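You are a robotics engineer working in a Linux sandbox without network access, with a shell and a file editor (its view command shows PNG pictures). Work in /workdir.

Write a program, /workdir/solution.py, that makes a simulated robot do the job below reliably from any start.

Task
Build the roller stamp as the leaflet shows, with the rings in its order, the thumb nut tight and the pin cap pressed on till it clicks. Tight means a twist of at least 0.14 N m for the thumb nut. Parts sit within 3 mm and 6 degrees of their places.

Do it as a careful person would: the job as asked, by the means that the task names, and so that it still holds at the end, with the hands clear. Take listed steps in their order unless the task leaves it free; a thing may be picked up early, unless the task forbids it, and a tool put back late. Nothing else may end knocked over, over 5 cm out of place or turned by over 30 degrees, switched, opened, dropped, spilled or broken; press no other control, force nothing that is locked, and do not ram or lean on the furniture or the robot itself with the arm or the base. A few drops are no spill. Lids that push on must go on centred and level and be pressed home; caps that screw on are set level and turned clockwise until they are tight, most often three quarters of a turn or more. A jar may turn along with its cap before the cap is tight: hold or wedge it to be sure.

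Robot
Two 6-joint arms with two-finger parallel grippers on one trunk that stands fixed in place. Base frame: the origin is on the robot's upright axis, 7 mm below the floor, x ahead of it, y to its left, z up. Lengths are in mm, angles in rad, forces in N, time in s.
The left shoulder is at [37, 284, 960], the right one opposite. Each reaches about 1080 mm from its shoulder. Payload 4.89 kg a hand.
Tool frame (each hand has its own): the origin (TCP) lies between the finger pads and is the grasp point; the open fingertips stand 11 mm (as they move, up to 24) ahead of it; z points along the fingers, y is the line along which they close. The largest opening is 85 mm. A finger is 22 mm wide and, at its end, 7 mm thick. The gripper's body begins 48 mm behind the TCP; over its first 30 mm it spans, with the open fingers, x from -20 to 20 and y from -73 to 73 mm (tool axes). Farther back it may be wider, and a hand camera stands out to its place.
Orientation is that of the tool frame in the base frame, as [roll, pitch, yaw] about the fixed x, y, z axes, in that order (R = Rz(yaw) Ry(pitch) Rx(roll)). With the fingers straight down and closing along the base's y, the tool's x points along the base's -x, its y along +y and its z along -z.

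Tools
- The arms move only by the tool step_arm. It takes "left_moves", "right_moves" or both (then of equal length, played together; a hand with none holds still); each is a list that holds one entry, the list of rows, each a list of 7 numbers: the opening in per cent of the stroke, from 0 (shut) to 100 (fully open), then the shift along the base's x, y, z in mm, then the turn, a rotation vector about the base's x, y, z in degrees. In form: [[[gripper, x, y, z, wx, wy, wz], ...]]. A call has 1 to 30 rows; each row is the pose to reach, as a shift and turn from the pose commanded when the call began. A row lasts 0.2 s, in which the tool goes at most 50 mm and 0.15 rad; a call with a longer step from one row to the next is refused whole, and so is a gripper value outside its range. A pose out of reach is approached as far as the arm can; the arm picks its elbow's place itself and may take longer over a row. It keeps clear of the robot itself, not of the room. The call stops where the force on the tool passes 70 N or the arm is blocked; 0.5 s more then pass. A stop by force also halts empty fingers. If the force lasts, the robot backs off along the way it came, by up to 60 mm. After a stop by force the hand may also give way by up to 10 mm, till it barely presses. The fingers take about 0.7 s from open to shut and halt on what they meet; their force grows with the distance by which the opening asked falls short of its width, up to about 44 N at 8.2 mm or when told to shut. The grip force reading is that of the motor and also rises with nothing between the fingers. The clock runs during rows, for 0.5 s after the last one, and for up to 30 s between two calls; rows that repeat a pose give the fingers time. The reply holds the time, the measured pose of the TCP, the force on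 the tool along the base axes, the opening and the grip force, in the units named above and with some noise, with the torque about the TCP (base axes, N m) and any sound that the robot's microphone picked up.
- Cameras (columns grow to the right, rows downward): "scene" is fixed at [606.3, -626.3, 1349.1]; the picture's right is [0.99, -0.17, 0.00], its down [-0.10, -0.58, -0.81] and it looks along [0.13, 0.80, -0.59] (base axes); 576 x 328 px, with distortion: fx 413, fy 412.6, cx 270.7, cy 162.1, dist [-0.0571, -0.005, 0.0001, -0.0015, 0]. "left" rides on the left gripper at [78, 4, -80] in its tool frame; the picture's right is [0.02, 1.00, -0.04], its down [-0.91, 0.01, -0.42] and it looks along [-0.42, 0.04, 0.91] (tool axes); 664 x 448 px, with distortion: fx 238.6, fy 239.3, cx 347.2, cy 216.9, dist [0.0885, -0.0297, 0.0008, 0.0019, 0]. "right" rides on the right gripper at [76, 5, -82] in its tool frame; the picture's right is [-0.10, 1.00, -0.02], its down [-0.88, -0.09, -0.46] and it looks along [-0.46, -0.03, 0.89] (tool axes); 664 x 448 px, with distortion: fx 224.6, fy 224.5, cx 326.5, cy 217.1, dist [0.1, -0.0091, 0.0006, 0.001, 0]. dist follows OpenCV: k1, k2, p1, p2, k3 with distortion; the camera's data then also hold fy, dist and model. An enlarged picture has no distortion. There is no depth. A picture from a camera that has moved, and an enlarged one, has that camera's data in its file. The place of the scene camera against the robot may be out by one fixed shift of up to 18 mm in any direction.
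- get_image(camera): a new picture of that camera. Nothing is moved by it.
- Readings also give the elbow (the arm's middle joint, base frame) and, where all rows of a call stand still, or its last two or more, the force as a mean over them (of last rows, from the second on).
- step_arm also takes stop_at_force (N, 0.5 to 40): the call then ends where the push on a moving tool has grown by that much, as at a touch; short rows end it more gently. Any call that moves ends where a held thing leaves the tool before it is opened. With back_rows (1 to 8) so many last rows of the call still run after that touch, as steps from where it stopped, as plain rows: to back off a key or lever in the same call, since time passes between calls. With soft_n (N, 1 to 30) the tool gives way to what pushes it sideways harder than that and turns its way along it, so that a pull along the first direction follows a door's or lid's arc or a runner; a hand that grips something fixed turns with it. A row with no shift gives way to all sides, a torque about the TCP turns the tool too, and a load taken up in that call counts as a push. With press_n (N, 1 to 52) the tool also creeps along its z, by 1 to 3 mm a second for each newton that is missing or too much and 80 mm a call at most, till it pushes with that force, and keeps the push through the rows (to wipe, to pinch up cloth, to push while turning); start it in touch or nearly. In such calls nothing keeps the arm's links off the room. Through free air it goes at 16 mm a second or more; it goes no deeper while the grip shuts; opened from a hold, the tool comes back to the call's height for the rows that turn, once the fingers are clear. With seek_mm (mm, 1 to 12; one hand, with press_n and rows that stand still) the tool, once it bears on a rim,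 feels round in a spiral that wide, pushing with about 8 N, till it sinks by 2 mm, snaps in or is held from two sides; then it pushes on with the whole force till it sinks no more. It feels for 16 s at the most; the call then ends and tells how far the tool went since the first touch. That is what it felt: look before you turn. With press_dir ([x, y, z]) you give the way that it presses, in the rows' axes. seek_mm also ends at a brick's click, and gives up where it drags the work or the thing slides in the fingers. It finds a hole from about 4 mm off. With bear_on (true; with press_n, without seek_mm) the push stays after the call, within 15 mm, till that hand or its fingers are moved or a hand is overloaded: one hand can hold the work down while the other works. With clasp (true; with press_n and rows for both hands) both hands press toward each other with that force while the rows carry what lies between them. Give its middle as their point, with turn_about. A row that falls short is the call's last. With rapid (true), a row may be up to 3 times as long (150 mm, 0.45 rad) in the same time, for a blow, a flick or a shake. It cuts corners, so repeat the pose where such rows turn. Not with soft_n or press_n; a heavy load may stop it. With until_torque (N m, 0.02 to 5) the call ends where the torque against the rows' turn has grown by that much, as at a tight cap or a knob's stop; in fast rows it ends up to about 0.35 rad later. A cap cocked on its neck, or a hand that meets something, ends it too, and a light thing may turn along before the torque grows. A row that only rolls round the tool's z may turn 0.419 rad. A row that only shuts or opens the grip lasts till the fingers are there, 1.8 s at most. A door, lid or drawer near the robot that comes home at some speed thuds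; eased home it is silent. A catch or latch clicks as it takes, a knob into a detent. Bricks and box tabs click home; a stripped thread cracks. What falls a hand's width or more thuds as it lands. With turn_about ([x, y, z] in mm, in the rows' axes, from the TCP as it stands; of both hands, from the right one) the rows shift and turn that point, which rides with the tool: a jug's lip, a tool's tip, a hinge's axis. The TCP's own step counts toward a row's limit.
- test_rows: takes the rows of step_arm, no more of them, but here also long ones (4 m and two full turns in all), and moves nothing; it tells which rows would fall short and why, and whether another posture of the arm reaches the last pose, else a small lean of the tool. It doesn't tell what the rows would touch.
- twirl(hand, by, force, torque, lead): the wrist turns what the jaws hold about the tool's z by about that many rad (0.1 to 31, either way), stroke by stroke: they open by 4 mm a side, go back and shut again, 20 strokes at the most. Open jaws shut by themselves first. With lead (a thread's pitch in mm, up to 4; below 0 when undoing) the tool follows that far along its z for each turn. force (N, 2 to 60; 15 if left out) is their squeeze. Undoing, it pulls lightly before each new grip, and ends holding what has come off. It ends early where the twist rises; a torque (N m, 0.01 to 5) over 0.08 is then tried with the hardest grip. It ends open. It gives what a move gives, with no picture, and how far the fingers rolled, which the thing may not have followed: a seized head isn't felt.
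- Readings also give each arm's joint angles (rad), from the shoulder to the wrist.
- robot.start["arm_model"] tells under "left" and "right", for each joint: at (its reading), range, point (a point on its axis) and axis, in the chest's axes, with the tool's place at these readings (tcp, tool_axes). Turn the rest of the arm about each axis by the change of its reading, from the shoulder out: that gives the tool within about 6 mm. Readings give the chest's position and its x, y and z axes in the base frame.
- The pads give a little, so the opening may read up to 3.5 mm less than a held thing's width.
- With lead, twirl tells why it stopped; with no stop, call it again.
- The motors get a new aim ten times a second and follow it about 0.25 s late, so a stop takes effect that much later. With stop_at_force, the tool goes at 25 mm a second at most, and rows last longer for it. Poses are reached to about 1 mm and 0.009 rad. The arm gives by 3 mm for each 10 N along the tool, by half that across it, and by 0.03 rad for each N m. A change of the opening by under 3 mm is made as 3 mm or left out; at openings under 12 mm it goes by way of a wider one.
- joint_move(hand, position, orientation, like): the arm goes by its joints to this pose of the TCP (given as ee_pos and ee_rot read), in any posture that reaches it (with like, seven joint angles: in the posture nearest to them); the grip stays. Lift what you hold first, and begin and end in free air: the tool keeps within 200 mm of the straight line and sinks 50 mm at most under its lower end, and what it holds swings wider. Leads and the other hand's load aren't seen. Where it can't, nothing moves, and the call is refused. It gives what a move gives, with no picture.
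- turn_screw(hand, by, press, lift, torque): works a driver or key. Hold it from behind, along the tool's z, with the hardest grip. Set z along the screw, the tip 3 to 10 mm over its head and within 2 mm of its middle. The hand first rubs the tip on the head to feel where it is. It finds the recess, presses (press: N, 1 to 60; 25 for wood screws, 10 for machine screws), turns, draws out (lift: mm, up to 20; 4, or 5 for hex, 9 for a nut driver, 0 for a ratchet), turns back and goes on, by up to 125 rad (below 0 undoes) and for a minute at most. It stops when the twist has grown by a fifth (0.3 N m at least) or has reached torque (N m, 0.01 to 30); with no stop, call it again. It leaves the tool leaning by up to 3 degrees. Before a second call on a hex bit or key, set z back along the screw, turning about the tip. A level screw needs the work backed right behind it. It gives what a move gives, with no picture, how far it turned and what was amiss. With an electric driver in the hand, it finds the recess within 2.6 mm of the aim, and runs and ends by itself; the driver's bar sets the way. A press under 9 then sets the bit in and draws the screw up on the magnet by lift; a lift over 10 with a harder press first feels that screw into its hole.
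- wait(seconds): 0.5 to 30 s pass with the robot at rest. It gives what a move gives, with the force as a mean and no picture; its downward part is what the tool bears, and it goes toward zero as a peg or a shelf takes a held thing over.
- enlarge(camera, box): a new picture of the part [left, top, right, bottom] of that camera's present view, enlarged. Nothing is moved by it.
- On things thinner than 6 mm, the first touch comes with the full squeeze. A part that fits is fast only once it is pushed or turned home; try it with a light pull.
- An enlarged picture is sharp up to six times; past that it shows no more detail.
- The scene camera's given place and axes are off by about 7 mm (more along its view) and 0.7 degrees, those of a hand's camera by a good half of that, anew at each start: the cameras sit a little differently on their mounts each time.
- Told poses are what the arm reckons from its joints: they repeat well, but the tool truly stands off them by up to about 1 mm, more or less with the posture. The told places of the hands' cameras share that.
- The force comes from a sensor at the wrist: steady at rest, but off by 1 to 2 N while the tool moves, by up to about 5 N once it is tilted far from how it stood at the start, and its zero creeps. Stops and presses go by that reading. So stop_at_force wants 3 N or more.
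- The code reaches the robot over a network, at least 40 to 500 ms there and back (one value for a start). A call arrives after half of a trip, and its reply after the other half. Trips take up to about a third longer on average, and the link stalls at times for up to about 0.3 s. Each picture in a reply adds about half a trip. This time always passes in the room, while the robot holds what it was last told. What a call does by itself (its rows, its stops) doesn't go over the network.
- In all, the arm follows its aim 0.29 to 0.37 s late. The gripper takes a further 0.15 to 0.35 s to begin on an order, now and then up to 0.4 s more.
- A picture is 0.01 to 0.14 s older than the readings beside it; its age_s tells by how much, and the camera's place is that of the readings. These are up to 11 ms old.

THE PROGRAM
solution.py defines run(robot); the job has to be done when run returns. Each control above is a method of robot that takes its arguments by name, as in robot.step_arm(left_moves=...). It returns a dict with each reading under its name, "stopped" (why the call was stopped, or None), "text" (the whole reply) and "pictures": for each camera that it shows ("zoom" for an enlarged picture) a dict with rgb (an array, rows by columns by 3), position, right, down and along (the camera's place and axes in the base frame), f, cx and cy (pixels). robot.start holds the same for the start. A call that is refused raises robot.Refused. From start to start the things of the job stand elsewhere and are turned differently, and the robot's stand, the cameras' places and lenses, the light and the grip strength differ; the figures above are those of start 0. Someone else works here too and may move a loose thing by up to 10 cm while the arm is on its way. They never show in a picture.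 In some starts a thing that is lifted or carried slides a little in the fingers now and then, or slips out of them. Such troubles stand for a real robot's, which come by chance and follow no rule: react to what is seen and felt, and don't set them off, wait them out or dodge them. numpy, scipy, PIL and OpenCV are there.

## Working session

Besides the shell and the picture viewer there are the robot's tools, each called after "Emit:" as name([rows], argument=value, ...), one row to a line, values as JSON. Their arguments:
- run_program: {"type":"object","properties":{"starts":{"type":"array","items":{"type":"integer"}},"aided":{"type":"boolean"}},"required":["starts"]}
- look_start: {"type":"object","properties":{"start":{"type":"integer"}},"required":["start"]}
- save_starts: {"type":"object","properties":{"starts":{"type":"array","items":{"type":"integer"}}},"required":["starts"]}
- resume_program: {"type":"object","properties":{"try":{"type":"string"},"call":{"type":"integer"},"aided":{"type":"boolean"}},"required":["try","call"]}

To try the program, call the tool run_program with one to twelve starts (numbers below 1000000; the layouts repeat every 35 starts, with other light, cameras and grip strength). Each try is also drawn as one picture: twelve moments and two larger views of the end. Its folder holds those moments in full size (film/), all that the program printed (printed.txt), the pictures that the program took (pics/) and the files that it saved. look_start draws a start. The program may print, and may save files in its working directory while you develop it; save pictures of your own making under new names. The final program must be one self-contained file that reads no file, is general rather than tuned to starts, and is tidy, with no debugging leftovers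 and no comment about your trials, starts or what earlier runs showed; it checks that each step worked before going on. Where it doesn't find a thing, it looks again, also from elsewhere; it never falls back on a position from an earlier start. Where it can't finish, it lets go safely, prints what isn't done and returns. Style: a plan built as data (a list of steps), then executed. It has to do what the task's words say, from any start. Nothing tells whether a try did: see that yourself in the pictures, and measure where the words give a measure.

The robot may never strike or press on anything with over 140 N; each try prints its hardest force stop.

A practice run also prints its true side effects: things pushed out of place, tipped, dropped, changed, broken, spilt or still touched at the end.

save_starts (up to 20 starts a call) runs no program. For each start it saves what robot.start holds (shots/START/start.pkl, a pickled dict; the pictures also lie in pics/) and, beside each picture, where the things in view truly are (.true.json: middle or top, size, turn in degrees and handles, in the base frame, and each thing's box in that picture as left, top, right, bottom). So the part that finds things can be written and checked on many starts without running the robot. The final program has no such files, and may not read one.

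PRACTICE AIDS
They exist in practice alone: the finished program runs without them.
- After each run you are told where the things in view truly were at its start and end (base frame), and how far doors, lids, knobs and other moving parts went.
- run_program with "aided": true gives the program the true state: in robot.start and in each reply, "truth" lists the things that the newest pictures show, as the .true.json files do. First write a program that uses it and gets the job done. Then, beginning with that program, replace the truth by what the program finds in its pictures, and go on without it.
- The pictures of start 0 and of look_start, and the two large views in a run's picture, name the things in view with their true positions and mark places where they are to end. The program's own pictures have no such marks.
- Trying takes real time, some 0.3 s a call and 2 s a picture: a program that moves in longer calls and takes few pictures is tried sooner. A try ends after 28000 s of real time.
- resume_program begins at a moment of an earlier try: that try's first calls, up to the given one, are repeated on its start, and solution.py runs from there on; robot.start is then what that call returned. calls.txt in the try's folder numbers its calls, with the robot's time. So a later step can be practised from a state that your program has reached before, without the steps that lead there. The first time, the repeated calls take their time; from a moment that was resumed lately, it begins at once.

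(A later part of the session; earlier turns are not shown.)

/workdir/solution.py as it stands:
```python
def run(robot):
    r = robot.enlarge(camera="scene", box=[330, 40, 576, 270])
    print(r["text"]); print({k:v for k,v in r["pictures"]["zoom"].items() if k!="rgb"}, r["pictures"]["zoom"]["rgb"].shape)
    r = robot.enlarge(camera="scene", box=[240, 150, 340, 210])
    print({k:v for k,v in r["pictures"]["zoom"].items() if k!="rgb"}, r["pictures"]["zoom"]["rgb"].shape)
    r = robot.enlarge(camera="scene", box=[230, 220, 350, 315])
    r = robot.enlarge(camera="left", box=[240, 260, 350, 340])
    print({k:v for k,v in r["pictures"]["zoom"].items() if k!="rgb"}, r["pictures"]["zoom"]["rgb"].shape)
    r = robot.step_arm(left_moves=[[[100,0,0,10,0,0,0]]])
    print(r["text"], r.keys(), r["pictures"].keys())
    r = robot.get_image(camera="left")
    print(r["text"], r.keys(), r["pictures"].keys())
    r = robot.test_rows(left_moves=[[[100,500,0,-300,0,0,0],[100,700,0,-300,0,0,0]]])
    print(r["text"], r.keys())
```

View /workdir/m1.png

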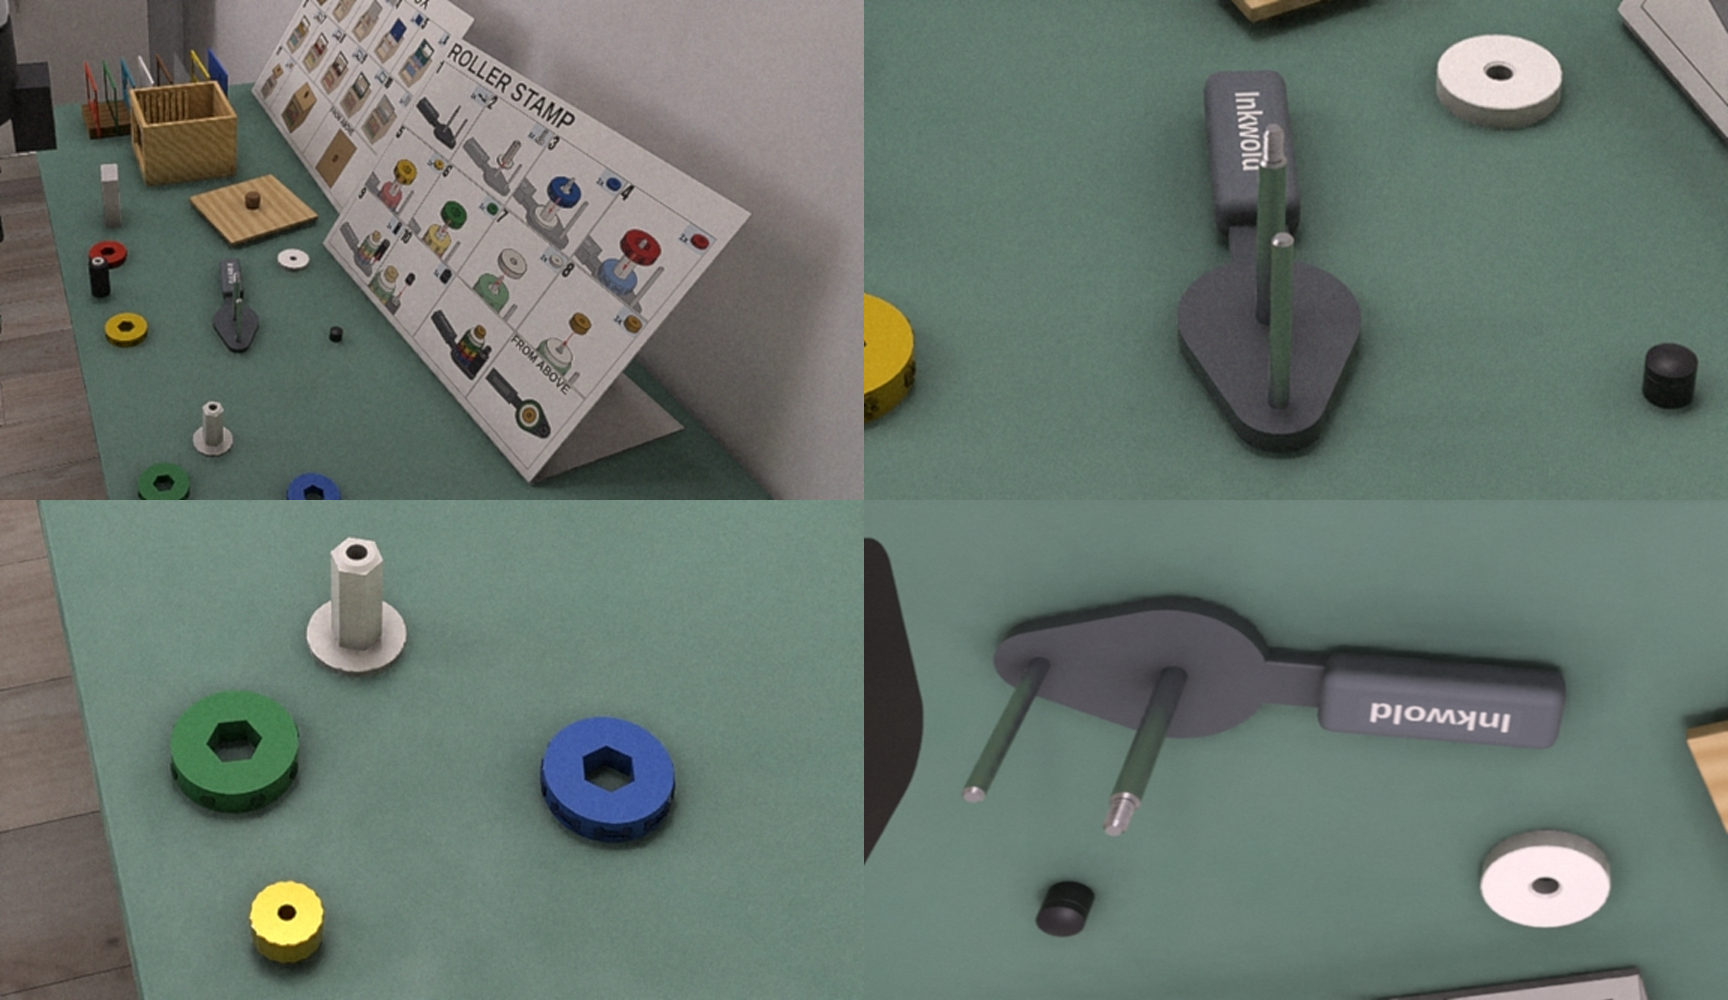

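```bash
cd /workdir; cat > truth.py <<'E'
import json,glob,pickle
def load(s):
    th={}
    for f in glob.glob(f'/workdir/shots/{s}/pics/*.true.json'):
        for t in json.load(open(f))['things']: th[t['name']]=t
    d=pickle.load(open(f'/workdir/shots/{s}/start.pkl','rb'))
    return d,th
E
python - <<'E'
from truth import *
import numpy as np, collections
names=collections.Counter()
P=collections.defaultdict(list)
parts=['roller stamp handle','roller hub','blue bone ring','red heart ring','yellow paw ring','green dot ring','side disc','ink roller','thumb nut','pin cap']
for s in range(35):
    d,th=load(s)
    names.update(th.keys())
    h=th.get('roller stamp handle')
    print(s, d['left_ee_pos'], d['right_ee_pos'], h['centre'],h['size'],h['yaw'],h['foot_top_z'],[n for n in parts if n not in th],[(n,th[n]['tilt']) for n in parts if n in th and th[n]['tilt']!=0])
    for n,t in th.items():
        if 'size' in t: P[n].append(t['centre']+t['size'])
        elif s<4: print(t)
print(names)
for n,v in P.items():
    v=np.array(v); print(n,v.min(0),v.max(0), v.mean(0)[3:].round(2))
E
```

```text
0 [521.2, 206.5, 1063.9] [558.9, -199.0, 1059.5] [785.0, 118.0, 783.0] [156.0, 52.0, 72.0] -98.0 [747.0, 819.0] [] []
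1 [528.7, 185.3, 1038.8] [639.8, -299.0, 1055.1] [890.0, 58.0, 787.0] [167.0, 55.0, 77.0] -2.0 [748.0, 825.0] [] []
{'name': 'yellow baby t-shirt', 'centre': [883.0, -421.0, 771.0], 'corners': [[913.0, -343.0, 763.0], [810.0, -376.0, 767.0], [814.0, -505.0, 752.0], [951.0, -508.0, 758.0]], 'top_z': 817.0, 'own_corners': [[858.0, -470.0, 750.0], [824.0, -411.0, 750.0], [851.0, -375.0, 749.0], [954.0, -495.0, 749.0]], 'lies_open': 0.28, 'neck': [874.0, -392.0, 778.0], 'box': [-33, 310, 65, 402]}
2 [498.3, 256.2, 1104.8] [503.1, -248.3, 1101.6] [777.0, 71.0, 790.0] [174.0, 58.0, 80.0] -104.0 [750.0, 830.0] [] []
3 [602.2, 268.5, 1005.3] [544.4, -236.3, 1035.2] [878.0, -44.0, 782.0] [170.0, 57.0, 79.0] -20.0 [742.0, 821.0] [] []
4 [667.4, 313.8, 1086.8] [640.5, -290.3, 1064.6] [755.0, 4.0, 786.0] [172.0, 57.0, 80.0] -80.0 [746.0, 826.0] [] []
5 [643.8, 68.1, 1011.3] [522.7, -452.7, 1093.4] [753.0, -105.0, 772.0] [157.0, 52.0, 73.0] -50.0 [735.0, 808.0] [] []
6 [523.0, 201.6, 1059.1] [669.2, -411.6, 1013.9] [794.0, -40.0, 783.0] [170.0, 57.0, 79.0] -108.0 [744.0, 823.0] [] []
7 [544.1, 135.6, 1084.2] [580.2, -430.4, 1082.1] [725.0, -101.0, 771.0] [171.0, 57.0, 79.0] -7.0 [731.0, 810.0] [] []
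8 [612.3, 262.9, 995.6] [639.9, -316.4, 1011.5] [857.0, 14.0, 777.0] [161.0, 54.0, 75.0] -93.0 [740.0, 815.0] [] []
9 [592.5, 327.7, 1038.3] [539.9, -150.4, 1008.8] [785.0, 149.0, 780.0] [175.0, 58.0, 81.0] -69.0 [740.0, 821.0] [] []
10 [640.6, 224.3, 1004.8] [600.6, -405.7, 1041.6] [834.0, -25.0, 773.0] [160.0, 53.0, 74.0] -112.0 [736.0, 810.0] [] []
11 [477.0, 359.8, 1097.2] [545.0, -131.4, 1019.5] [814.0, 222.0, 780.0] [172.0, 57.0, 79.0] 0.0 [740.0, 819.0] [] []
12 [697.9, 249.9, 1011.2] [511.7, -228.1, 1055.5] [864.0, -120.0, 779.0] [172.0, 57.0, 79.0] -103.0 [739.0, 819.0] [] []
13 [619.7, 316.0, 1101.8] [687.2, -235.7, 1013.6] [865.0, 56.0, 778.0] [168.0, 56.0, 78.0] 162.0 [739.0, 817.0] [] []
14 [660.1, 267.2, 1005.5] [637.4, -297.4, 1082.5] [748.0, 33.0, 774.0] [175.0, 58.0, 81.0] -90.0 [734.0, 815.0] [] []
15 [543.8, 136.2, 1082.3] [606.5, -322.4, 1099.3] [832.0, -150.0, 783.0] [174.0, 58.0, 81.0] 176.0 [743.0, 824.0] [] []
16 [671.9, 258.1, 1031.4] [622.2, -295.8, 1102.9] [939.0, -153.0, 781.0] [162.0, 54.0, 75.0] -98.0 [744.0, 819.0] [] []
17 [537.5, 158.6, 1093.4] [551.3, -324.1, 1016.2] [770.0, -64.0, 784.0] [174.0, 58.0, 80.0] -106.0 [743.0, 824.0] [] []
18 [542.3, 140.4, 1034.1] [624.0, -266.2, 992.3] [848.0, 26.0, 778.0] [164.0, 54.0, 76.0] -178.0 [740.0, 816.0] [] []
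19 [698.6, 290.7, 992.6] [555.6, -278.4, 1035.3] [856.0, -20.0, 779.0] [162.0, 54.0, 75.0] 149.0 [741.0, 816.0] [] []
20 [543.8, 136.2, 1019.0] [536.9, -284.1, 1016.0] [725.0, -85.0, 778.0] [176.0, 58.0, 81.0] -112.0 [737.0, 818.0] [] []
21 [598.2, 408.0, 1035.8] [537.7, -158.3, 1070.7] [707.0, 272.0, 786.0] [156.0, 52.0, 72.0] -76.0 [750.0, 822.0] [] []
22 [563.7, 306.0, 1102.1] [521.4, -206.2, 1030.2] [783.0, 58.0, 779.0] [166.0, 55.0, 77.0] -107.0 [740.0, 817.0] [] []
23 [567.2, 297.7, 1096.2] [702.5, -251.2, 1013.9] [768.0, 2.0, 780.0] [165.0, 55.0, 76.0] -93.0 [741.0, 818.0] [] []
24 [607.6, 172.3, 1011.0] [545.9, -243.0, 1005.5] [764.0, -36.0, 779.0] [171.0, 57.0, 79.0] 168.0 [740.0, 819.0] [] []
25 [552.0, 255.3, 1017.8] [647.7, -132.3, 1002.5] [864.0, 95.0, 770.0] [171.0, 57.0, 79.0] 176.0 [731.0, 810.0] [] []
26 [530.9, 180.4, 1002.1] [653.5, -344.6, 1070.6] [778.0, -256.0, 776.0] [163.0, 54.0, 76.0] 148.0 [738.0, 813.0] [] []
27 [631.3, 271.1, 1066.9] [538.3, -157.2, 1078.4] [820.0, 87.0, 773.0] [162.0, 54.0, 75.0] -69.0 [735.0, 810.0] [] []
28 [615.7, 152.0, 1022.6] [591.3, -404.8, 1051.9] [725.0, -268.0, 777.0] [165.0, 55.0, 76.0] 178.0 [739.0, 816.0] [] []
29 [568.0, 181.8, 1055.9] [701.7, -327.2, 1022.6] [835.0, 48.0, 771.0] [171.0, 57.0, 79.0] 173.0 [731.0, 810.0] [] []
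30 [582.9, 219.9, 1006.1] [603.8, -166.9, 1064.3] [771.0, -92.0, 775.0] [156.0, 52.0, 72.0] 6.0 [739.0, 811.0] [] []
31 [572.5, 164.5, 1087.9] [567.0, -294.5, 1021.2] [895.0, 95.0, 776.0] [150.0, 50.0, 70.0] -68.0 [741.0, 811.0] [] []
32 [616.9, 359.0, 1026.8] [636.0, -276.8, 1074.1] [808.0, -39.0, 790.0] [175.0, 58.0, 81.0] -80.0 [749.0, 830.0] [] []
33 [525.7, 194.7, 995.1] [635.0, -276.1, 1070.5] [751.0, -43.0, 778.0] [164.0, 55.0, 76.0] 106.0 [740.0, 816.0] [] []
34 [607.2, 262.2, 1016.8] [594.9, -320.0, 1037.8] [833.0, 33.0, 779.0] [170.0, 57.0, 79.0] 86.0 [740.0, 818.0] [] []
Counter({'roller stamp handle': 35, 'roller hub': 35, 'blue bone ring': 35, 'red heart ring': 35, 'yellow paw ring': 35, 'green dot ring': 35, 'side disc': 35, 'ink roller': 35, 'thumb nut': 35, 'pin cap': 35, 'battery lamp': 35, 'yellow baby t-shirt': 24, 'light box lid': 23, 'light box case': 21, 'red kennel layer': 15, 'green grass layer': 12, 'teal tree layer': 8, 'white diffuser': 2})
roller stamp handle [ 707. -268.  770.  150.   50.   70.] [939. 272. 790. 176.  58.  81.] [166.77  55.49  77.17]
roller hub [ 645. -301.  756.   37.   37.   45.] [967. 259. 775.  43.  43.  52.] [41.03 41.03 49.43]
blue bone ring [ 619. -371.  736.   46.   45.   10.] [911. 276. 755.  54.  53.  12.] [50.91 50.14 11.46]
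red heart ring [ 634. -382.  736.   46.   45.   10.] [983. 242. 755.  54.  53.  12.] [50.91 50.14 11.46]
yellow paw ring [ 594. -316.  736.   46.   45.   10.] [959. 255. 755.  54.  53.  12.] [50.91 50.14 11.46]
green dot ring [ 635. -380.  736.   46.   45.   10.] [934. 224. 755.  54.  53.  12.] [50.91 50.14 11.46]
side disc [ 620. -315.  735.   37.   37.    7.] [954. 190. 754.  43.  43.   9.] [41.03 41.03  8.17]
ink roller [ 625. -288.  757.   22.   22.   46.] [971. 335. 776.  26.  26.  54.] [24.6  24.6  51.37]
thumb nut [ 614. -291.  738.   24.   24.   13.] [951. 312. 757.  28.  28.  15.] [26.63 26.63 14.37]
pin cap [ 604. -279.  738.   14.   14.   13.] [983. 315. 757.  16.  16.  15.] [15.4  15.4  14.37]
battery lamp [622. 186. 766.  41.  20.  68.] [802. 418. 785.  45.  23.  76.] [42.6  21.31 71.66]
light box lid [760. 128. 746. 115. 126.  29.] [941. 412. 764. 129. 140.  32.] [121.   131.87  30.17]
red kennel layer [590. 431. 779. 104.   3.  77.] [783. 694. 794. 115.   3.  85.] [107.87   3.    79.33]
green grass layer [647. 432. 779. 104.   3.  77.] [813. 671. 794. 115.   3.  85.] [107.75   3.    79.17]
teal tree layer [711. 433. 779. 104.   3.  77.] [843. 681. 794. 115.   3.  85.] [108.     3.    79.38]
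light box case [736. 284. 780. 115. 126.  89.] [935. 578. 795. 129. 140.  99.] [121.1  131.9   93.19]
white diffuser [740. 433. 786. 106.   3.  78.] [873. 523. 794. 112.   3.  82.] [109.   3.  80.]
```

```bash
cd /workdir; python - <<'E'
from truth import *
import numpy as np
parts=['roller stamp handle','roller hub','blue bone ring','red heart ring','yellow paw ring','green dot ring','side disc','ink roller','thumb nut','pin cap']
for s in range(35):
    d,th=load(s)
    out=[]
    for n in parts:
        c=np.array(th[n]['centre'][:2]); dl=np.linalg.norm(c-[60,420]); dr=np.linalg.norm(c-[60,-420])
        out.append(f"{'L' if dl<dr else 'R'}{min(dl,dr):.0f}")
    C=np.array([th[n]['centre'][:2] for n in parts[1:]+['battery lamp']])
    D=np.linalg.norm(C[:,None]-C[None],axis=2)+np.eye(len(C))*999
    print(s,' '.join(out), 'mind',D.min().round(), d['chest position'], d['arm_model']['left']['point'][0])
E
cat > base0.py <<'E'
import numpy as np, cv2
from scipy.spatial.transform import Rotation as Rot
DOWN = np.diag([-1.0, 1.0, -1.0])
def ori(yaw=0.0, tilt=0.0):
    return Rot.from_euler("z", yaw, degrees=True).as_matrix() @ Rot.from_euler("y", -tilt, degrees=True).as_matrix() @ DOWN
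class Arm:
    def __init__(s, robot, name):
        s.r=robot; s.n=name; s.grip=100; s.take(robot.start)
        s.grip=min(100,s.w/0.85)
    def take(s, rep):
        n=s.n
        s.p=np.array(rep[n+"_ee_pos"]); s.R=Rot.from_euler("xyz",rep[n+"_ee_rot"]).as_matrix()
        s.f=np.array(rep[n+"_contact_force"]); s.tq=np.array(rep[n+"_wrist_torque"]); s.w=rep[n+"_gripper_width"]; s.rep=rep
        return rep
    def rows(s, rows, **k):
        return s.take(s.r.step_arm(**{s.n+"_moves":[[[float(v) for v in r] for r in rows]]}, **k))
    def go(s, p=None, R=None, grip=None, step=45, **k):
        if grip is not None: s.grip=grip
        d=np.zeros(3) if p is None else np.array(p,float)-s.p
        w=np.zeros(3) if R is None else Rot.from_matrix(R@s.R.T).as_rotvec()
        n=int(max(1,np.ceil(np.linalg.norm(d)/step),np.ceil(np.linalg.norm(w)/0.14)))
        return s.rows([[s.grip,*(d*i/n),*np.degrees(w*i/n)] for i in range(1,n+1)],**k)
def proj(pic,P):
    d=np.array(P,float)-pic["position"]; x=d@pic["right"]/(d@pic["along"]); y=d@pic["down"]/(d@pic["along"])
    k=pic.get("dist",[0]*5); r=x*x+y*y; g=1+k[0]*r+k[1]*r*r
    return np.array([pic["f"]*x*g+pic["cx"],pic.get("fy",pic["f"])*y*g+pic["cy"]])
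def zoom(robot,cam,pic,P,half=56):
    u,v=proj(pic,P)
    return robot.enlarge(camera=cam,box=[int(u-half),int(v-half*.675),int(u+half),int(v+half*.675)])["pictures"]["zoom"]
E
cat base0.py > solution.py; cat >> solution.py <<'E'
def run(robot):
    L=Arm(robot,"left"); R=Arm(robot,"right")
    T={t["name"]:t for t in robot.start["truth"]}
    print(robot.start["truth"][:2])
    r=R.go([820,-60,1000],ori(0,15)); print(r["text"])
    pic=robot.get_image(camera="right")["pictures"]["right"]
    robot.enlarge(camera="right",box=[180,60,480,260])
    r=R.go([800,-60,1080],ori(0,30)); print(r["stopped"],R.p)
    pic=robot.get_image(camera="right")["pictures"]["right"]
    robot.enlarge(camera="right",box=[220,120,490,300])
    for b in ([220,120,355,210],[355,120,490,210],[220,210,355,300],[355,210,490,300]):
        robot.enlarge(camera="right",box=b)
    for n in ["roller hub","green dot ring","thumb nut"]:
        c=np.array(T[n]["centre"])
        r=R.go([c[0],c[1],830],ori(0,0)); print(r["stopped"],R.p,R.rep["right_ee_rot"])
        for i in range(3):
            r=R.go([c[0],c[1],830],ori(0,0)); print('   ',R.p,R.rep["right_ee_rot"],R.f,R.rep["t"])
        pic=robot.get_image(camera="right")["pictures"]["right"]
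        zoom(robot,"right",pic,c)
E
```

```text
0 L785 R748 R784 L616 L680 R678 L847 L626 R655 L906 mind 72.0 [0.0, -0.0, 960.0] [60.0, 420.0, 0.0]
1 L906 R924 R767 R718 L748 R782 R860 L672 R863 R812 mind 69.0 [-0.1, -0.1, 960.0] [60.0, 420.0, 0.0]
2 L797 R835 R708 R831 L821 L865 R741 R694 L642 L707 mind 67.0 [-0.1, -0.1, 960.2] [60.0, 420.0, 0.0]
3 R900 L918 R819 L831 L885 R735 R925 R921 R782 L769 mind 63.0 [-0.1, 0.0, 960.0] [60.0, 420.0, 0.0]
4 L810 L635 L881 L859 R799 R903 R655 R738 L666 L713 mind 60.0 [-0.2, 0.0, 960.1] [60.0, 420.0, 0.0]
5 R761 L684 R664 R760 L659 L777 R620 R799 R694 R582 mind 65.0 [-0.0, 0.0, 960.0] [60.0, 420.0, 0.0]
6 R827 L804 R765 R596 L730 R709 R870 R676 L907 R609 mind 78.0 [-0.1, 0.0, 959.9] [60.0, 420.0, 0.0]
7 R738 L779 R593 R883 L904 R709 R594 R636 R630 L708 mind 80.0 [0.0, -0.0, 960.0] [60.0, 420.0, 0.0]
8 L894 R801 L655 R754 R693 R743 R815 R865 R749 L781 mind 71.0 [-0.1, 0.2, 960.0] [60.0, 420.0, 0.0]
9 L774 L900 L845 L891 R735 L648 L673 L645 L772 L695 mind 61.0 [0.1, -0.1, 960.0] [60.0, 420.0, 0.0]
10 R869 L703 L752 R725 R882 R899 R702 L672 R943 L845 mind 72.0 [-0.1, 0.1, 959.8] [60.0, 420.0, 0.0]
11 L780 L796 R679 L845 R909 L756 L696 L871 L583 L692 mind 57.0 [-0.1, 0.2, 959.9] [60.0, 420.0, 0.0]
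12 R858 R841 L745 R747 R762 R900 R790 R998 R770 R959 mind 67.0 [0.1, -0.1, 959.9] [60.0, 420.0, 0.0]
13 L883 R887 L755 R822 L766 L853 R746 L771 L673 L704 mind 58.0 [-0.0, -0.0, 960.1] [60.0, 420.0, 0.0]
14 L789 R763 R739 R652 L936 L679 R852 R893 R772 L913 mind 56.0 [-0.1, -0.1, 960.0] [60.0, 420.0, 0.0]
15 R818 R599 R668 R978 R877 L746 R772 R677 L760 R727 mind 60.0 [-0.0, 0.1, 959.9] [60.0, 420.0, 0.0]
16 R919 R784 R742 L813 L879 R818 R761 R677 R871 L813 mind 62.0 [0.3, -0.0, 959.9] [60.0, 420.0, 0.0]
17 R794 L728 L757 R774 R673 R788 R660 R643 R878 R949 mind 86.0 [-0.0, 0.1, 960.0] [60.0, 420.0, 0.0]
18 L881 L654 R802 L692 R870 L758 R899 R700 R706 L826 mind 79.0 [-0.0, -0.0, 960.1] [60.0, 420.0, 0.0]
19 R891 L711 R803 L732 R750 R884 L805 R700 R731 L891 mind 67.0 [0.1, 0.0, 960.0] [60.0, 420.0, 0.0]
20 R745 L763 R843 R847 L898 L775 R696 R975 L868 R933 mind 44.0 [-0.1, 0.1, 959.9] [60.0, 420.0, 0.0]
21 L664 L895 R853 R806 L942 L800 L835 L906 L812 L876 mind 54.0 [0.2, -0.0, 960.0] [60.0, 420.0, 0.0]
22 L809 R824 R650 L699 L644 L857 R745 L663 L932 L798 mind 53.0 [0.0, -0.1, 960.0] [60.0, 420.0, 0.0]
23 L822 L849 L684 L706 R913 R778 R776 R650 L773 R663 mind 73.0 [-0.2, -0.1, 960.0] [60.0, 420.0, 0.0]
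24 R802 L751 L874 R724 R781 R679 R633 R833 L701 L618 mind 62.0 [-0.1, -0.1, 959.8] [60.0, 420.0, 0.0]
25 L867 L935 R901 R897 L812 R801 L717 L725 R980 R833 mind 73.0 [0.0, 0.1, 960.0] [60.0, 420.0, 0.0]
26 R736 L918 R719 L722 R743 L794 R843 R669 L828 L867 mind 67.0 [0.1, -0.0, 960.0] [60.0, 420.0, 0.0]
27 L830 L742 R787 L690 L946 R850 R713 L642 L708 L630 mind 75.0 [-0.1, 0.2, 959.9] [60.0, 420.0, 0.0]
28 R682 R712 R730 R804 L666 L783 R665 L698 R872 L912 mind 68.0 [0.1, 0.1, 960.1] [60.0, 420.0, 0.0]
29 L860 R826 L855 L721 R771 L777 R675 L702 R851 L631 mind 79.0 [-0.2, -0.0, 960.0] [60.0, 420.0, 0.0]
30 R783 L735 L863 L901 L782 L681 L887 R841 L834 L613 mind 59.0 [-0.1, -0.1, 960.1] [60.0, 420.0, 0.0]
31 L896 R707 R865 L798 R766 L687 R828 R966 R792 L759 mind 52.0 [0.0, -0.1, 960.0] [60.0, 420.0, 0.0]
32 R839 R753 R731 R666 L693 L925 R810 R851 L647 L881 mind 56.0 [-0.1, -0.2, 959.9] [60.0, 420.0, 0.0]
33 R787 L791 R690 L975 R778 L901 L724 R849 R963 L882 mind 67.0 [0.1, -0.1, 959.7] [60.0, 420.0, 0.0]
34 L864 R677 R794 R861 L729 R699 R882 L948 R748 L793 mind 64.0 [-0.1, -0.1, 959.9] [60.0, 420.0, 0.0]
```

Emit:
run_program(starts=[0], aided=true)

```text
start 0: the program ran to its end; ended at 26 s after 28 calls; force stops 0; side effects: none; picture: runs/004_start0/film.png
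truly, at the start (base frame, mm): roller stamp handle middle [785.0, 118.0, 783.0], turned -98.0 degrees; roller hub middle [724.0, -76.0, 770.0], turned -22.0 degrees; blue bone ring middle [800.0, -161.0, 752.0], turned -101.0 degrees; red heart ring middle [650.0, 242.0, 752.0], turned 44.0 degrees; yellow paw ring middle [658.0, 96.0, 752.0], turned -71.0 degrees; green dot ring middle [670.0, -125.0, 752.0], turned -122.0 degrees; side disc middle [875.0, 190.0, 750.0], turned -114.0 degrees; ink roller middle [635.0, 172.0, 771.0], turned -89.0 degrees; thumb nut middle [677.0, -200.0, 753.0], turned -117.0 degrees; pin cap middle [885.0, 46.0, 753.0], turned -37.0 degrees; battery lamp middle [663.0, 329.0, 782.0], turned -94.0 degrees
truly, at the end (base frame, mm): roller stamp handle middle [785.0, 118.0, 783.0], turned -98.0 degrees; roller hub middle [724.0, -76.0, 770.0], turned -22.0 degrees; blue bone ring middle [800.0, -161.0, 752.0], turned -101.0 degrees; red heart ring middle [650.0, 242.0, 752.0], turned 44.0 degrees; yellow paw ring middle [658.0, 96.0, 752.0], turned -71.0 degrees; green dot ring middle [670.0, -125.0, 752.0], turned -122.0 degrees; side disc middle [875.0, 190.0, 750.0], turned -114.0 degrees; ink roller middle [635.0, 172.0, 771.0], turned -89.0 degrees; thumb nut middle [677.0, -200.0, 753.0], turned -117.0 degrees; pin cap middle [885.0, 46.0, 753.0], turned -37.0 degrees; yellow baby t-shirt middle [867.0, -404.0, 769.0], its own corners (two of the hem, then the upper outer ends) [[844.0, -453.0, 748.0], [809.0, -395.0, 748.0], [834.0, -358.0, 748.0], [940.0, -476.0, 748.0]], the middle of its top edge [858.0, -375.0, 777.0], 28% lying open; battery lamp middle [663.0, 329.0, 782.0], turned -94.0 degrees; leaflet middle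 [1051.0, 38.0, 874.0], turned -79.0 degrees
[{'name': 'roller stamp handle', 'centre': [785.0, 118.0, 783.0], 'size': [156.0, 52.0, 72.0], 'yaw': -98.0, 'tilt': 0, 'foot_top_z': [747.0, 819.0]}, {'name': 'roller hub', 'centre': [724.0, -76.0, 770.0], 'size': [39.0, 39.0, 46.0], 'yaw': -22.0, 'tilt': 0, 'foot_top_z': [747.0, 793.0]}]
t: 2.3
left_ee_pos: [521.2, 206.7, 1063.9]
left_ee_rot: [-3.141, 0.0, 3.142]
left_contact_force: [0.4, 0.1, -0.2]
left_wrist_torque: [-0.03, 0.05, -0.01]
left_gripper_width: 85.2
left_finger_force: 0.1
left_joint angles: [0.166, 0.014, 0.0, 1.759, 1.775, 1.571, 0.168]
left_elbow: [65.1, 411.8, 1385.0]
right_ee_pos: [819.8, -59.8, 1000.1]
right_ee_rot: [-3.138, 0.258, 3.14]
right_contact_force: [0.6, 0.2, 0.3]
right_wrist_torque: [-0.07, 0.05, 0.01]
right_gripper_width: 85.2
right_finger_force: 0.0
right_joint angles: [0.305, 0.752, 0.0, 0.976, 1.972, 1.651, 0.298]
right_elbow: [335.1, -326.0, 1271.1]
right joints allow a turn about the tool's z of: [2.618, -3.316]
chest position: [0.0, -0.0, 960.0]
chest axes: [[1.0, 0.0001, 0.0001], [-0.0001, 1.0, 0.0], [-0.0001, 0.0, 1.0]]
None [ 800.   -60.7 1079.8]
None [724.  -75.4 830.4] [-3.136, 0.0, -3.142]
    [724.1 -75.7 829.9] [3.138, 0.0, 3.141] [ 0.2 -1.  -0.6] 10.9
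    [724.1 -75.8 829.9] [3.138, 0.0, 3.141] [ 0.1 -1.  -0.8] 12.1
    [724.2 -75.9 829.9] [-3.136, -0.001, -3.142] [-0.1 -0.3 -0.2] 13.3
None [ 669.7 -125.4  829.7] [3.134, 0.003, -3.141]
    [ 669.7 -125.3  829.9] [-3.138, 0.0, 3.142] [ 0.1  0.3 -0.5] 16.8
    [ 670.7 -124.4  830.8] [-3.138, 0.0, 3.142] [-0.3  0.4 -0.3] 18.0
    [ 669.5 -125.3  829.6] [-3.138, 0.0, 3.142] [-0.2  0.6  0.1] 19.2
None [ 677.4 -200.1  830.7] [3.135, 0.001, -3.142]
    [ 677.4 -200.   829.5] [-3.138, 0.0, -3.141] [ 1.1  0.4 -0.7] 22.6
    [ 676.5 -199.8  829.6] [-3.138, 0.0, -3.141] [ 0.8  0.  -0.5] 23.8
    [ 676.5 -199.8  830.6] [3.136, 0.002, 3.141] [-0.4  0.1 -0.6] 25.0
```

```bash
cd /workdir; cat > mont.py <<'E'
import cv2, numpy as np, sys
# usage: mont.py out cols width [flip] files...
out,cols,w=sys.argv[1],int(sys.argv[2]),int(sys.argv[3]); fs=sys.argv[4:]
flip=fs[0]=='flip'
if flip: fs=fs[1:]
ims=[]
for f in fs:
    i=cv2.imread(f); h=int(w*448/664)
    i=cv2.resize(i,(w,h),interpolation=cv2.INTER_AREA if i.shape[1]>w else cv2.INTER_CUBIC)
    if flip: i=i[::-1,::-1].copy()
    cv2.putText(i,'/'.join(f.split('/')[-3::2])[:-4],(3,12),0,0.4,(0,255,255),1); ims.append(i)
while len(ims)%cols: ims.append(ims[0]*0)
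cv2.imwrite(out,np.vstack([np.hstack(ims[r:r+cols]) for r in range(0,len(ims),cols)]))
E
ls runs/004_start0/pics/*.png; P=runs/004_start0/pics; python mont.py m1.png 2 800 flip $P/002_right.png $P/005_right.png $P/006_zoom.png $P/003_zoom.png;  python mont.py m2.png 3 600 $P/015_right.png $P/021_right.png $P/027_right.png $P/016_zoom.png $P/022_zoom.png $P/028_zoom.png
```

```text
runs/004_start0/pics/000_left.png
runs/004_start0/pics/000_right.png
runs/004_start0/pics/000_scene.png
runs/004_start0/pics/002_right.png
runs/004_start0/pics/003_zoom.png
runs/004_start0/pics/005_right.png
runs/004_start0/pics/006_zoom.png
runs/004_start0/pics/008_zoom.png
runs/004_start0/pics/009_zoom.png
runs/004_start0/pics/010_zoom.png
runs/004_start0/pics/011_zoom.png
runs/004_start0/pics/017_right.png
runs/004_start0/pics/018_zoom.png
runs/004_start0/pics/024_right.png
runs/004_start0/pics/025_zoom.png
runs/004_start0/pics/031_right.png
runs/004_start0/pics/032_zoom.png[ WARN:0@0.005] global loadsave.cpp:275 findDecoder imread_('runs/004_start0/pics/015_right.png'): can't open/read file: check file path/integrity
Traceback (most recent call last):
  File "/workdir/mont.py", line 9, in <module>
    i=cv2.resize(i,(w,h),interpolation=cv2.INTER_AREA if i.shape[1]>w else cv2.INTER_CUBIC)
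                                                         ^^^^^^^
AttributeError: 'NoneType' object has no attribute 'shape'
```

View /workdir/m1.png

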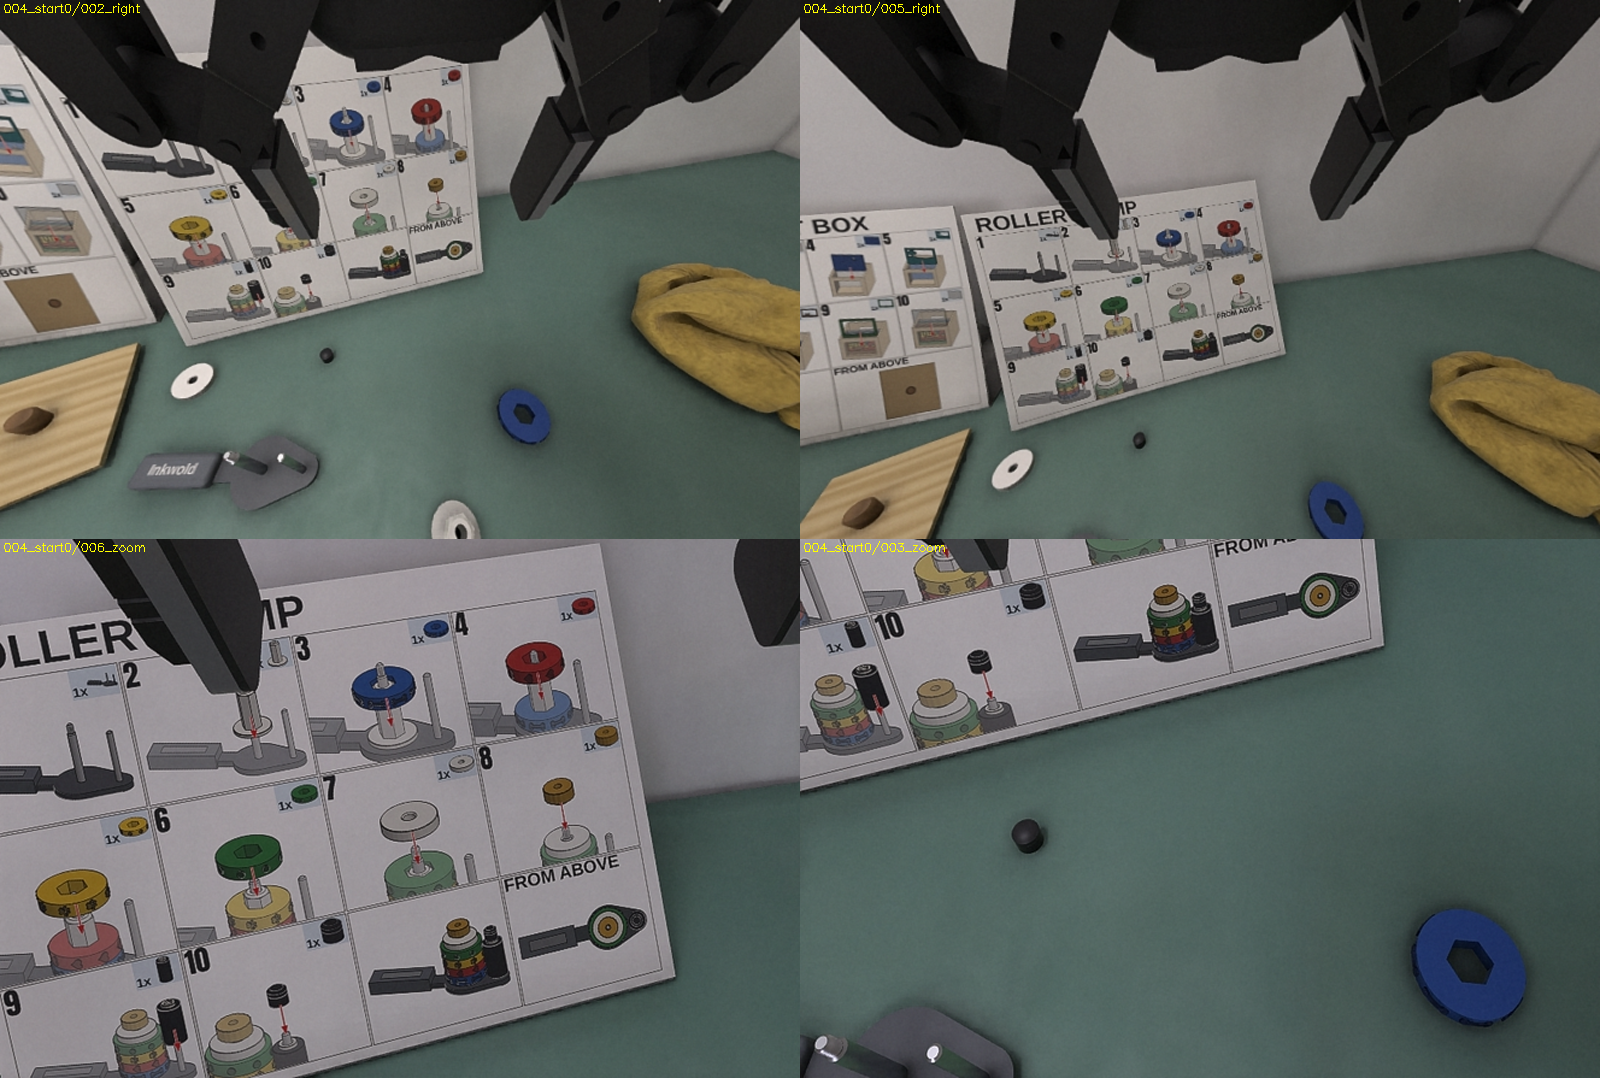

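View /workdir/m2.png

```text
The path /workdir/m2.png does not exist. Please provide a valid path.
```

```bash
cd /workdir; P=runs/004_start0/pics; python mont.py m2.png 3 600 flip $P/017_right.png $P/011_zoom.png $P/010_zoom.png $P/018_zoom.png $P/025_zoom.png $P/032_zoom.png; ls -la --time-style=full-iso $P/000_left.png $P/032_zoom.png runs/004_start0/solution.py solution.py
```

```text
-rw-r--r-- 1 agent agent 373923 1970-01-01 00:00:00.000000000 +0000 runs/004_start0/pics/000_left.png
-rw-r--r-- 1 agent agent 339954 1970-01-01 00:00:00.000000000 +0000 runs/004_start0/pics/032_zoom.png
-rw-r--r-- 1 agent agent   2695 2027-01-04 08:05:03.885292368 +0000 runs/004_start0/solution.py
-rw-r--r-- 1 agent agent   2695 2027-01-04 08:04:53.312725428 +0000 solution.py
```

View /workdir/m2.png

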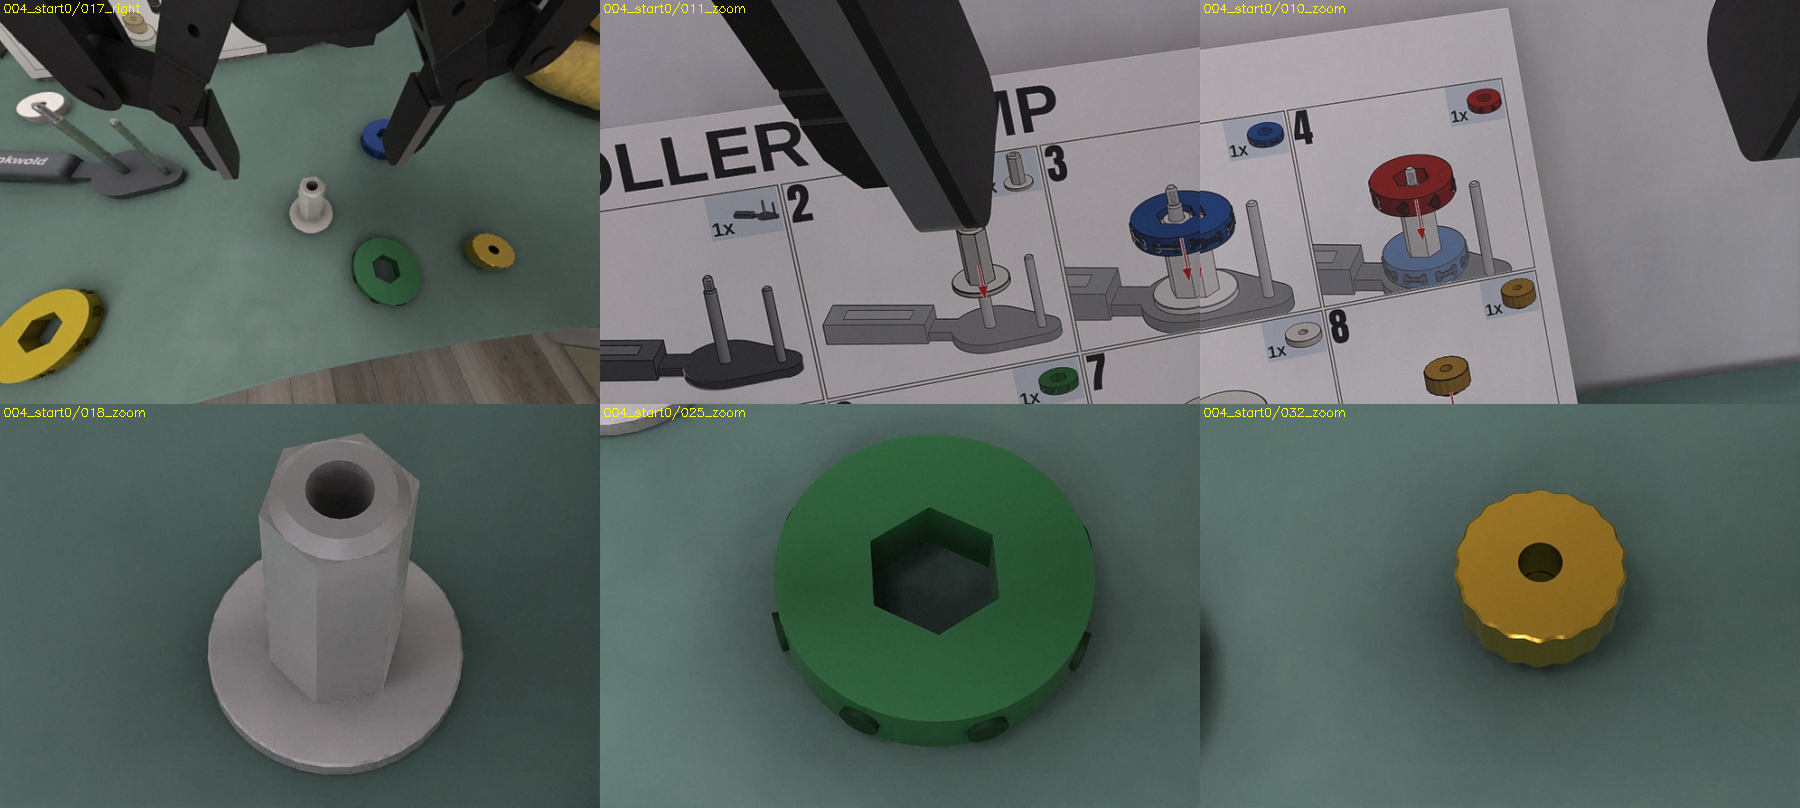

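```bash
cd /workdir; cat base0.py > solution.py; cat >> solution.py <<'E'
def run(robot):
    L=Arm(robot,"left"); R=Arm(robot,"right")
    T={t["name"]:t for t in robot.start["truth"]}
    for i in range(12):
        R.rows([[100,0.2,0.3,-0.45,0,0,0]]); print(R.p,R.rep["right_ee_rot"])
    print("big")
    for i in range(6):
        R.rows([[100,5.2,10.3,-2.45,0,0,0]]); print(R.p,R.rep["right_ee_rot"], robot.wait(seconds=0.5)["right_ee_pos"])
    print("rot")
    for i in range(8):
        R.rows([[100,0,0,0,0.1,0.2,0.3]]); print(R.p,R.rep["right_ee_rot"])
    print("rot big")
    for i in range(4):
        R.rows([[100,0,0,0,0,0,2.2]]); print(R.p,R.rep["right_ee_rot"])
    print("about")
    for i in range(6):
        R.rows([[100,0,0,0,0,0,1.0]],turn_about=[17,0,0]); print(R.p,R.rep["right_ee_rot"])
    for n,z in [("ink roller",830),("side disc",830),("pin cap",830)]:
        c=np.array(T[n]["centre"])
        L.go([L.p[0],L.p[1],900])
        r=L.go([c[0]-20,c[1],900],ori(0,0))
        r=L.go([c[0]-20,c[1],z],ori(0,0)); print(r["stopped"],L.p)
        pic=robot.get_image(camera="left")["pictures"]["left"]
        zoom(robot,"left",pic,c)
    r=L.go([760,90,900],ori(0,0))
    r=L.go([740,90,850],ori(0,45)); print(r["stopped"],L.p)
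    pic=robot.get_image(camera="left")["pictures"]["left"]
    zoom(robot,"left",pic,[779,75,810])
    zoom(robot,"left",pic,[779,75,760],80)
E
```

```text
(no output)
```

Emit:
run_program(starts=[0], aided=true)

```text
start 0: the program ran to its end; ended at 76 s after 62 calls; force stops 0; side effects: none; picture: runs/005_start0/film.png
truly, at the start (base frame, mm): roller stamp handle middle [785.0, 118.0, 783.0], turned -98.0 degrees; roller hub middle [724.0, -76.0, 770.0], turned -22.0 degrees; blue bone ring middle [800.0, -161.0, 752.0], turned -101.0 degrees; red heart ring middle [650.0, 242.0, 752.0], turned 44.0 degrees; yellow paw ring middle [658.0, 96.0, 752.0], turned -71.0 degrees; green dot ring middle [670.0, -125.0, 752.0], turned -122.0 degrees; side disc middle [875.0, 190.0, 750.0], turned -114.0 degrees; ink roller middle [635.0, 172.0, 771.0], turned -89.0 degrees; thumb nut middle [677.0, -200.0, 753.0], turned -117.0 degrees; pin cap middle [885.0, 46.0, 753.0], turned -37.0 degrees; battery lamp middle [663.0, 329.0, 782.0], turned -94.0 degrees
truly, at the end (base frame, mm): roller stamp handle middle [785.0, 118.0, 783.0], turned -98.0 degrees; roller hub middle [724.0, -76.0, 770.0], turned -22.0 degrees; blue bone ring middle [800.0, -161.0, 752.0], turned -101.0 degrees; red heart ring middle [650.0, 242.0, 752.0], turned 44.0 degrees; yellow paw ring middle [658.0, 96.0, 752.0], turned -71.0 degrees; green dot ring middle [670.0, -125.0, 752.0], turned -122.0 degrees; side disc middle [875.0, 190.0, 750.0], turned -114.0 degrees; ink roller middle [635.0, 172.0, 771.0], turned -89.0 degrees; thumb nut middle [677.0, -200.0, 753.0], turned -117.0 degrees; pin cap middle [885.0, 46.0, 753.0], turned -37.0 degrees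; battery lamp middle [663.0, 329.0, 782.0], turned -94.0 degrees; light box lid middle [850.0, 308.0, 762.0], turned -73.0 degrees; leaflet middle [1051.0, 38.0, 874.0], turned -79.0 degrees; light box case middle [779.0, 465.0, 793.0], turned -87.0 degrees
[ 558.9 -198.7 1059. ] [-3.141, 0.0, -3.141]
[ 559.3 -197.8 1058.6] [-3.141, 0.0, -3.141]
[ 559.3 -197.8 1058. ] [-3.141, 0.0, -3.141]
[ 559.3 -197.7 1058. ] [-3.141, 0.0, -3.141]
[ 560.5 -197.  1057. ] [-3.141, 0.0, -3.141]
[ 560.4 -197.1 1057.1] [-3.141, 0.0, -3.141]
[ 560.2 -197.1 1055.9] [-3.141, 0.0, -3.141]
[ 560.1 -196.  1056.1] [-3.141, 0.0, -3.141]
[ 561.1 -196.4 1055.1] [-3.141, 0.0, -3.141]
[ 560.9 -196.3 1055.2] [-3.141, 0.0, -3.141]
[ 561.1 -195.2 1054.1] [-3.141, 0.0, -3.141]
[ 561.1 -195.3 1054.2] [-3.141, 0.0, -3.141]
big
[ 566.5 -184.4 1051.2] [-3.14, 0.0, -3.141] [566.7, -184.6, 1051.2]
[ 571.7 -174.8 1048.4] [-3.14, 0.0, -3.141] [571.7, -174.6, 1048.4]
[ 576.7 -163.7 1046.3] [-3.14, 0.0, -3.141] [576.7, -164.0, 1046.3]
[ 581.9 -154.2 1043.4] [-3.14, 0.0, -3.141] [581.9, -154.3, 1043.5]
[ 587.  -143.2 1041.2] [-3.14, 0.0, -3.141] [587.0, -143.3, 1041.1]
[ 593.  -133.9 1038.3] [-3.14, 0.0, -3.141] [592.7, -133.3, 1038.7]
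rot
[ 592.7 -133.3 1038.7] [-3.141, 0.0, -3.141]
[ 592.7 -133.3 1038.7] [3.141, -0.009, -3.133]
[ 592.8 -133.3 1038.7] [-3.141, -0.009, -3.124]
[ 592.8 -133.4 1038.7] [3.131, -0.016, -3.123]
[ 592.8 -133.4 1038.8] [3.133, -0.014, -3.114]
[ 593.  -133.4 1038.8] [3.131, -0.023, -3.113]
[ 593.  -133.5 1038.8] [3.131, -0.023, -3.106]
[ 593.  -133.5 1038.8] [3.129, -0.032, -3.096]
rot big
[ 593.1 -133.5 1038.7] [3.129, -0.031, -3.061]
[ 593.1 -133.5 1038.7] [3.13, -0.031, -3.025]
[ 593.  -133.4 1038.7] [3.13, -0.032, -2.986]
[ 593.1 -133.4 1038.7] [3.129, -0.032, -2.948]
about
[ 593.  -133.4 1038.7] [3.13, -0.032, -2.929]
[ 592.9 -134.5 1038.7] [3.13, -0.031, -2.913]
[ 592.9 -134.4 1038.7] [3.129, -0.031, -2.894]
[ 592.9 -134.4 1038.7] [3.129, -0.031, -2.878]
[ 592.7 -135.2 1038.6] [3.129, -0.031, -2.861]
[ 592.7 -135.  1038.5] [3.129, -0.031, -2.841]
None [614.6 172.6 830.2]
None [855.7 190.1 830. ]
None [864.5  45.1 830.3]
None [739.7  90.2 850.3]
```

```bash
cd /workdir; P=runs/005_start0/pics; python mont.py m2.png 3 600 flip $P/*zoom.png $P/060_left.png
```

```text
[ WARN:0@0.056] global loadsave.cpp:275 findDecoder imread_('runs/005_start0/pics/060_left.png'): can't open/read file: check file path/integrity
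Traceback (most recent call last):
  File "/workdir/mont.py", line 9, in <module>
    i=cv2.resize(i,(w,h),interpolation=cv2.INTER_AREA if i.shape[1]>w else cv2.INTER_CUBIC)
                                                         ^^^^^^^
AttributeError: 'NoneType' object has no attribute 'shape'
```

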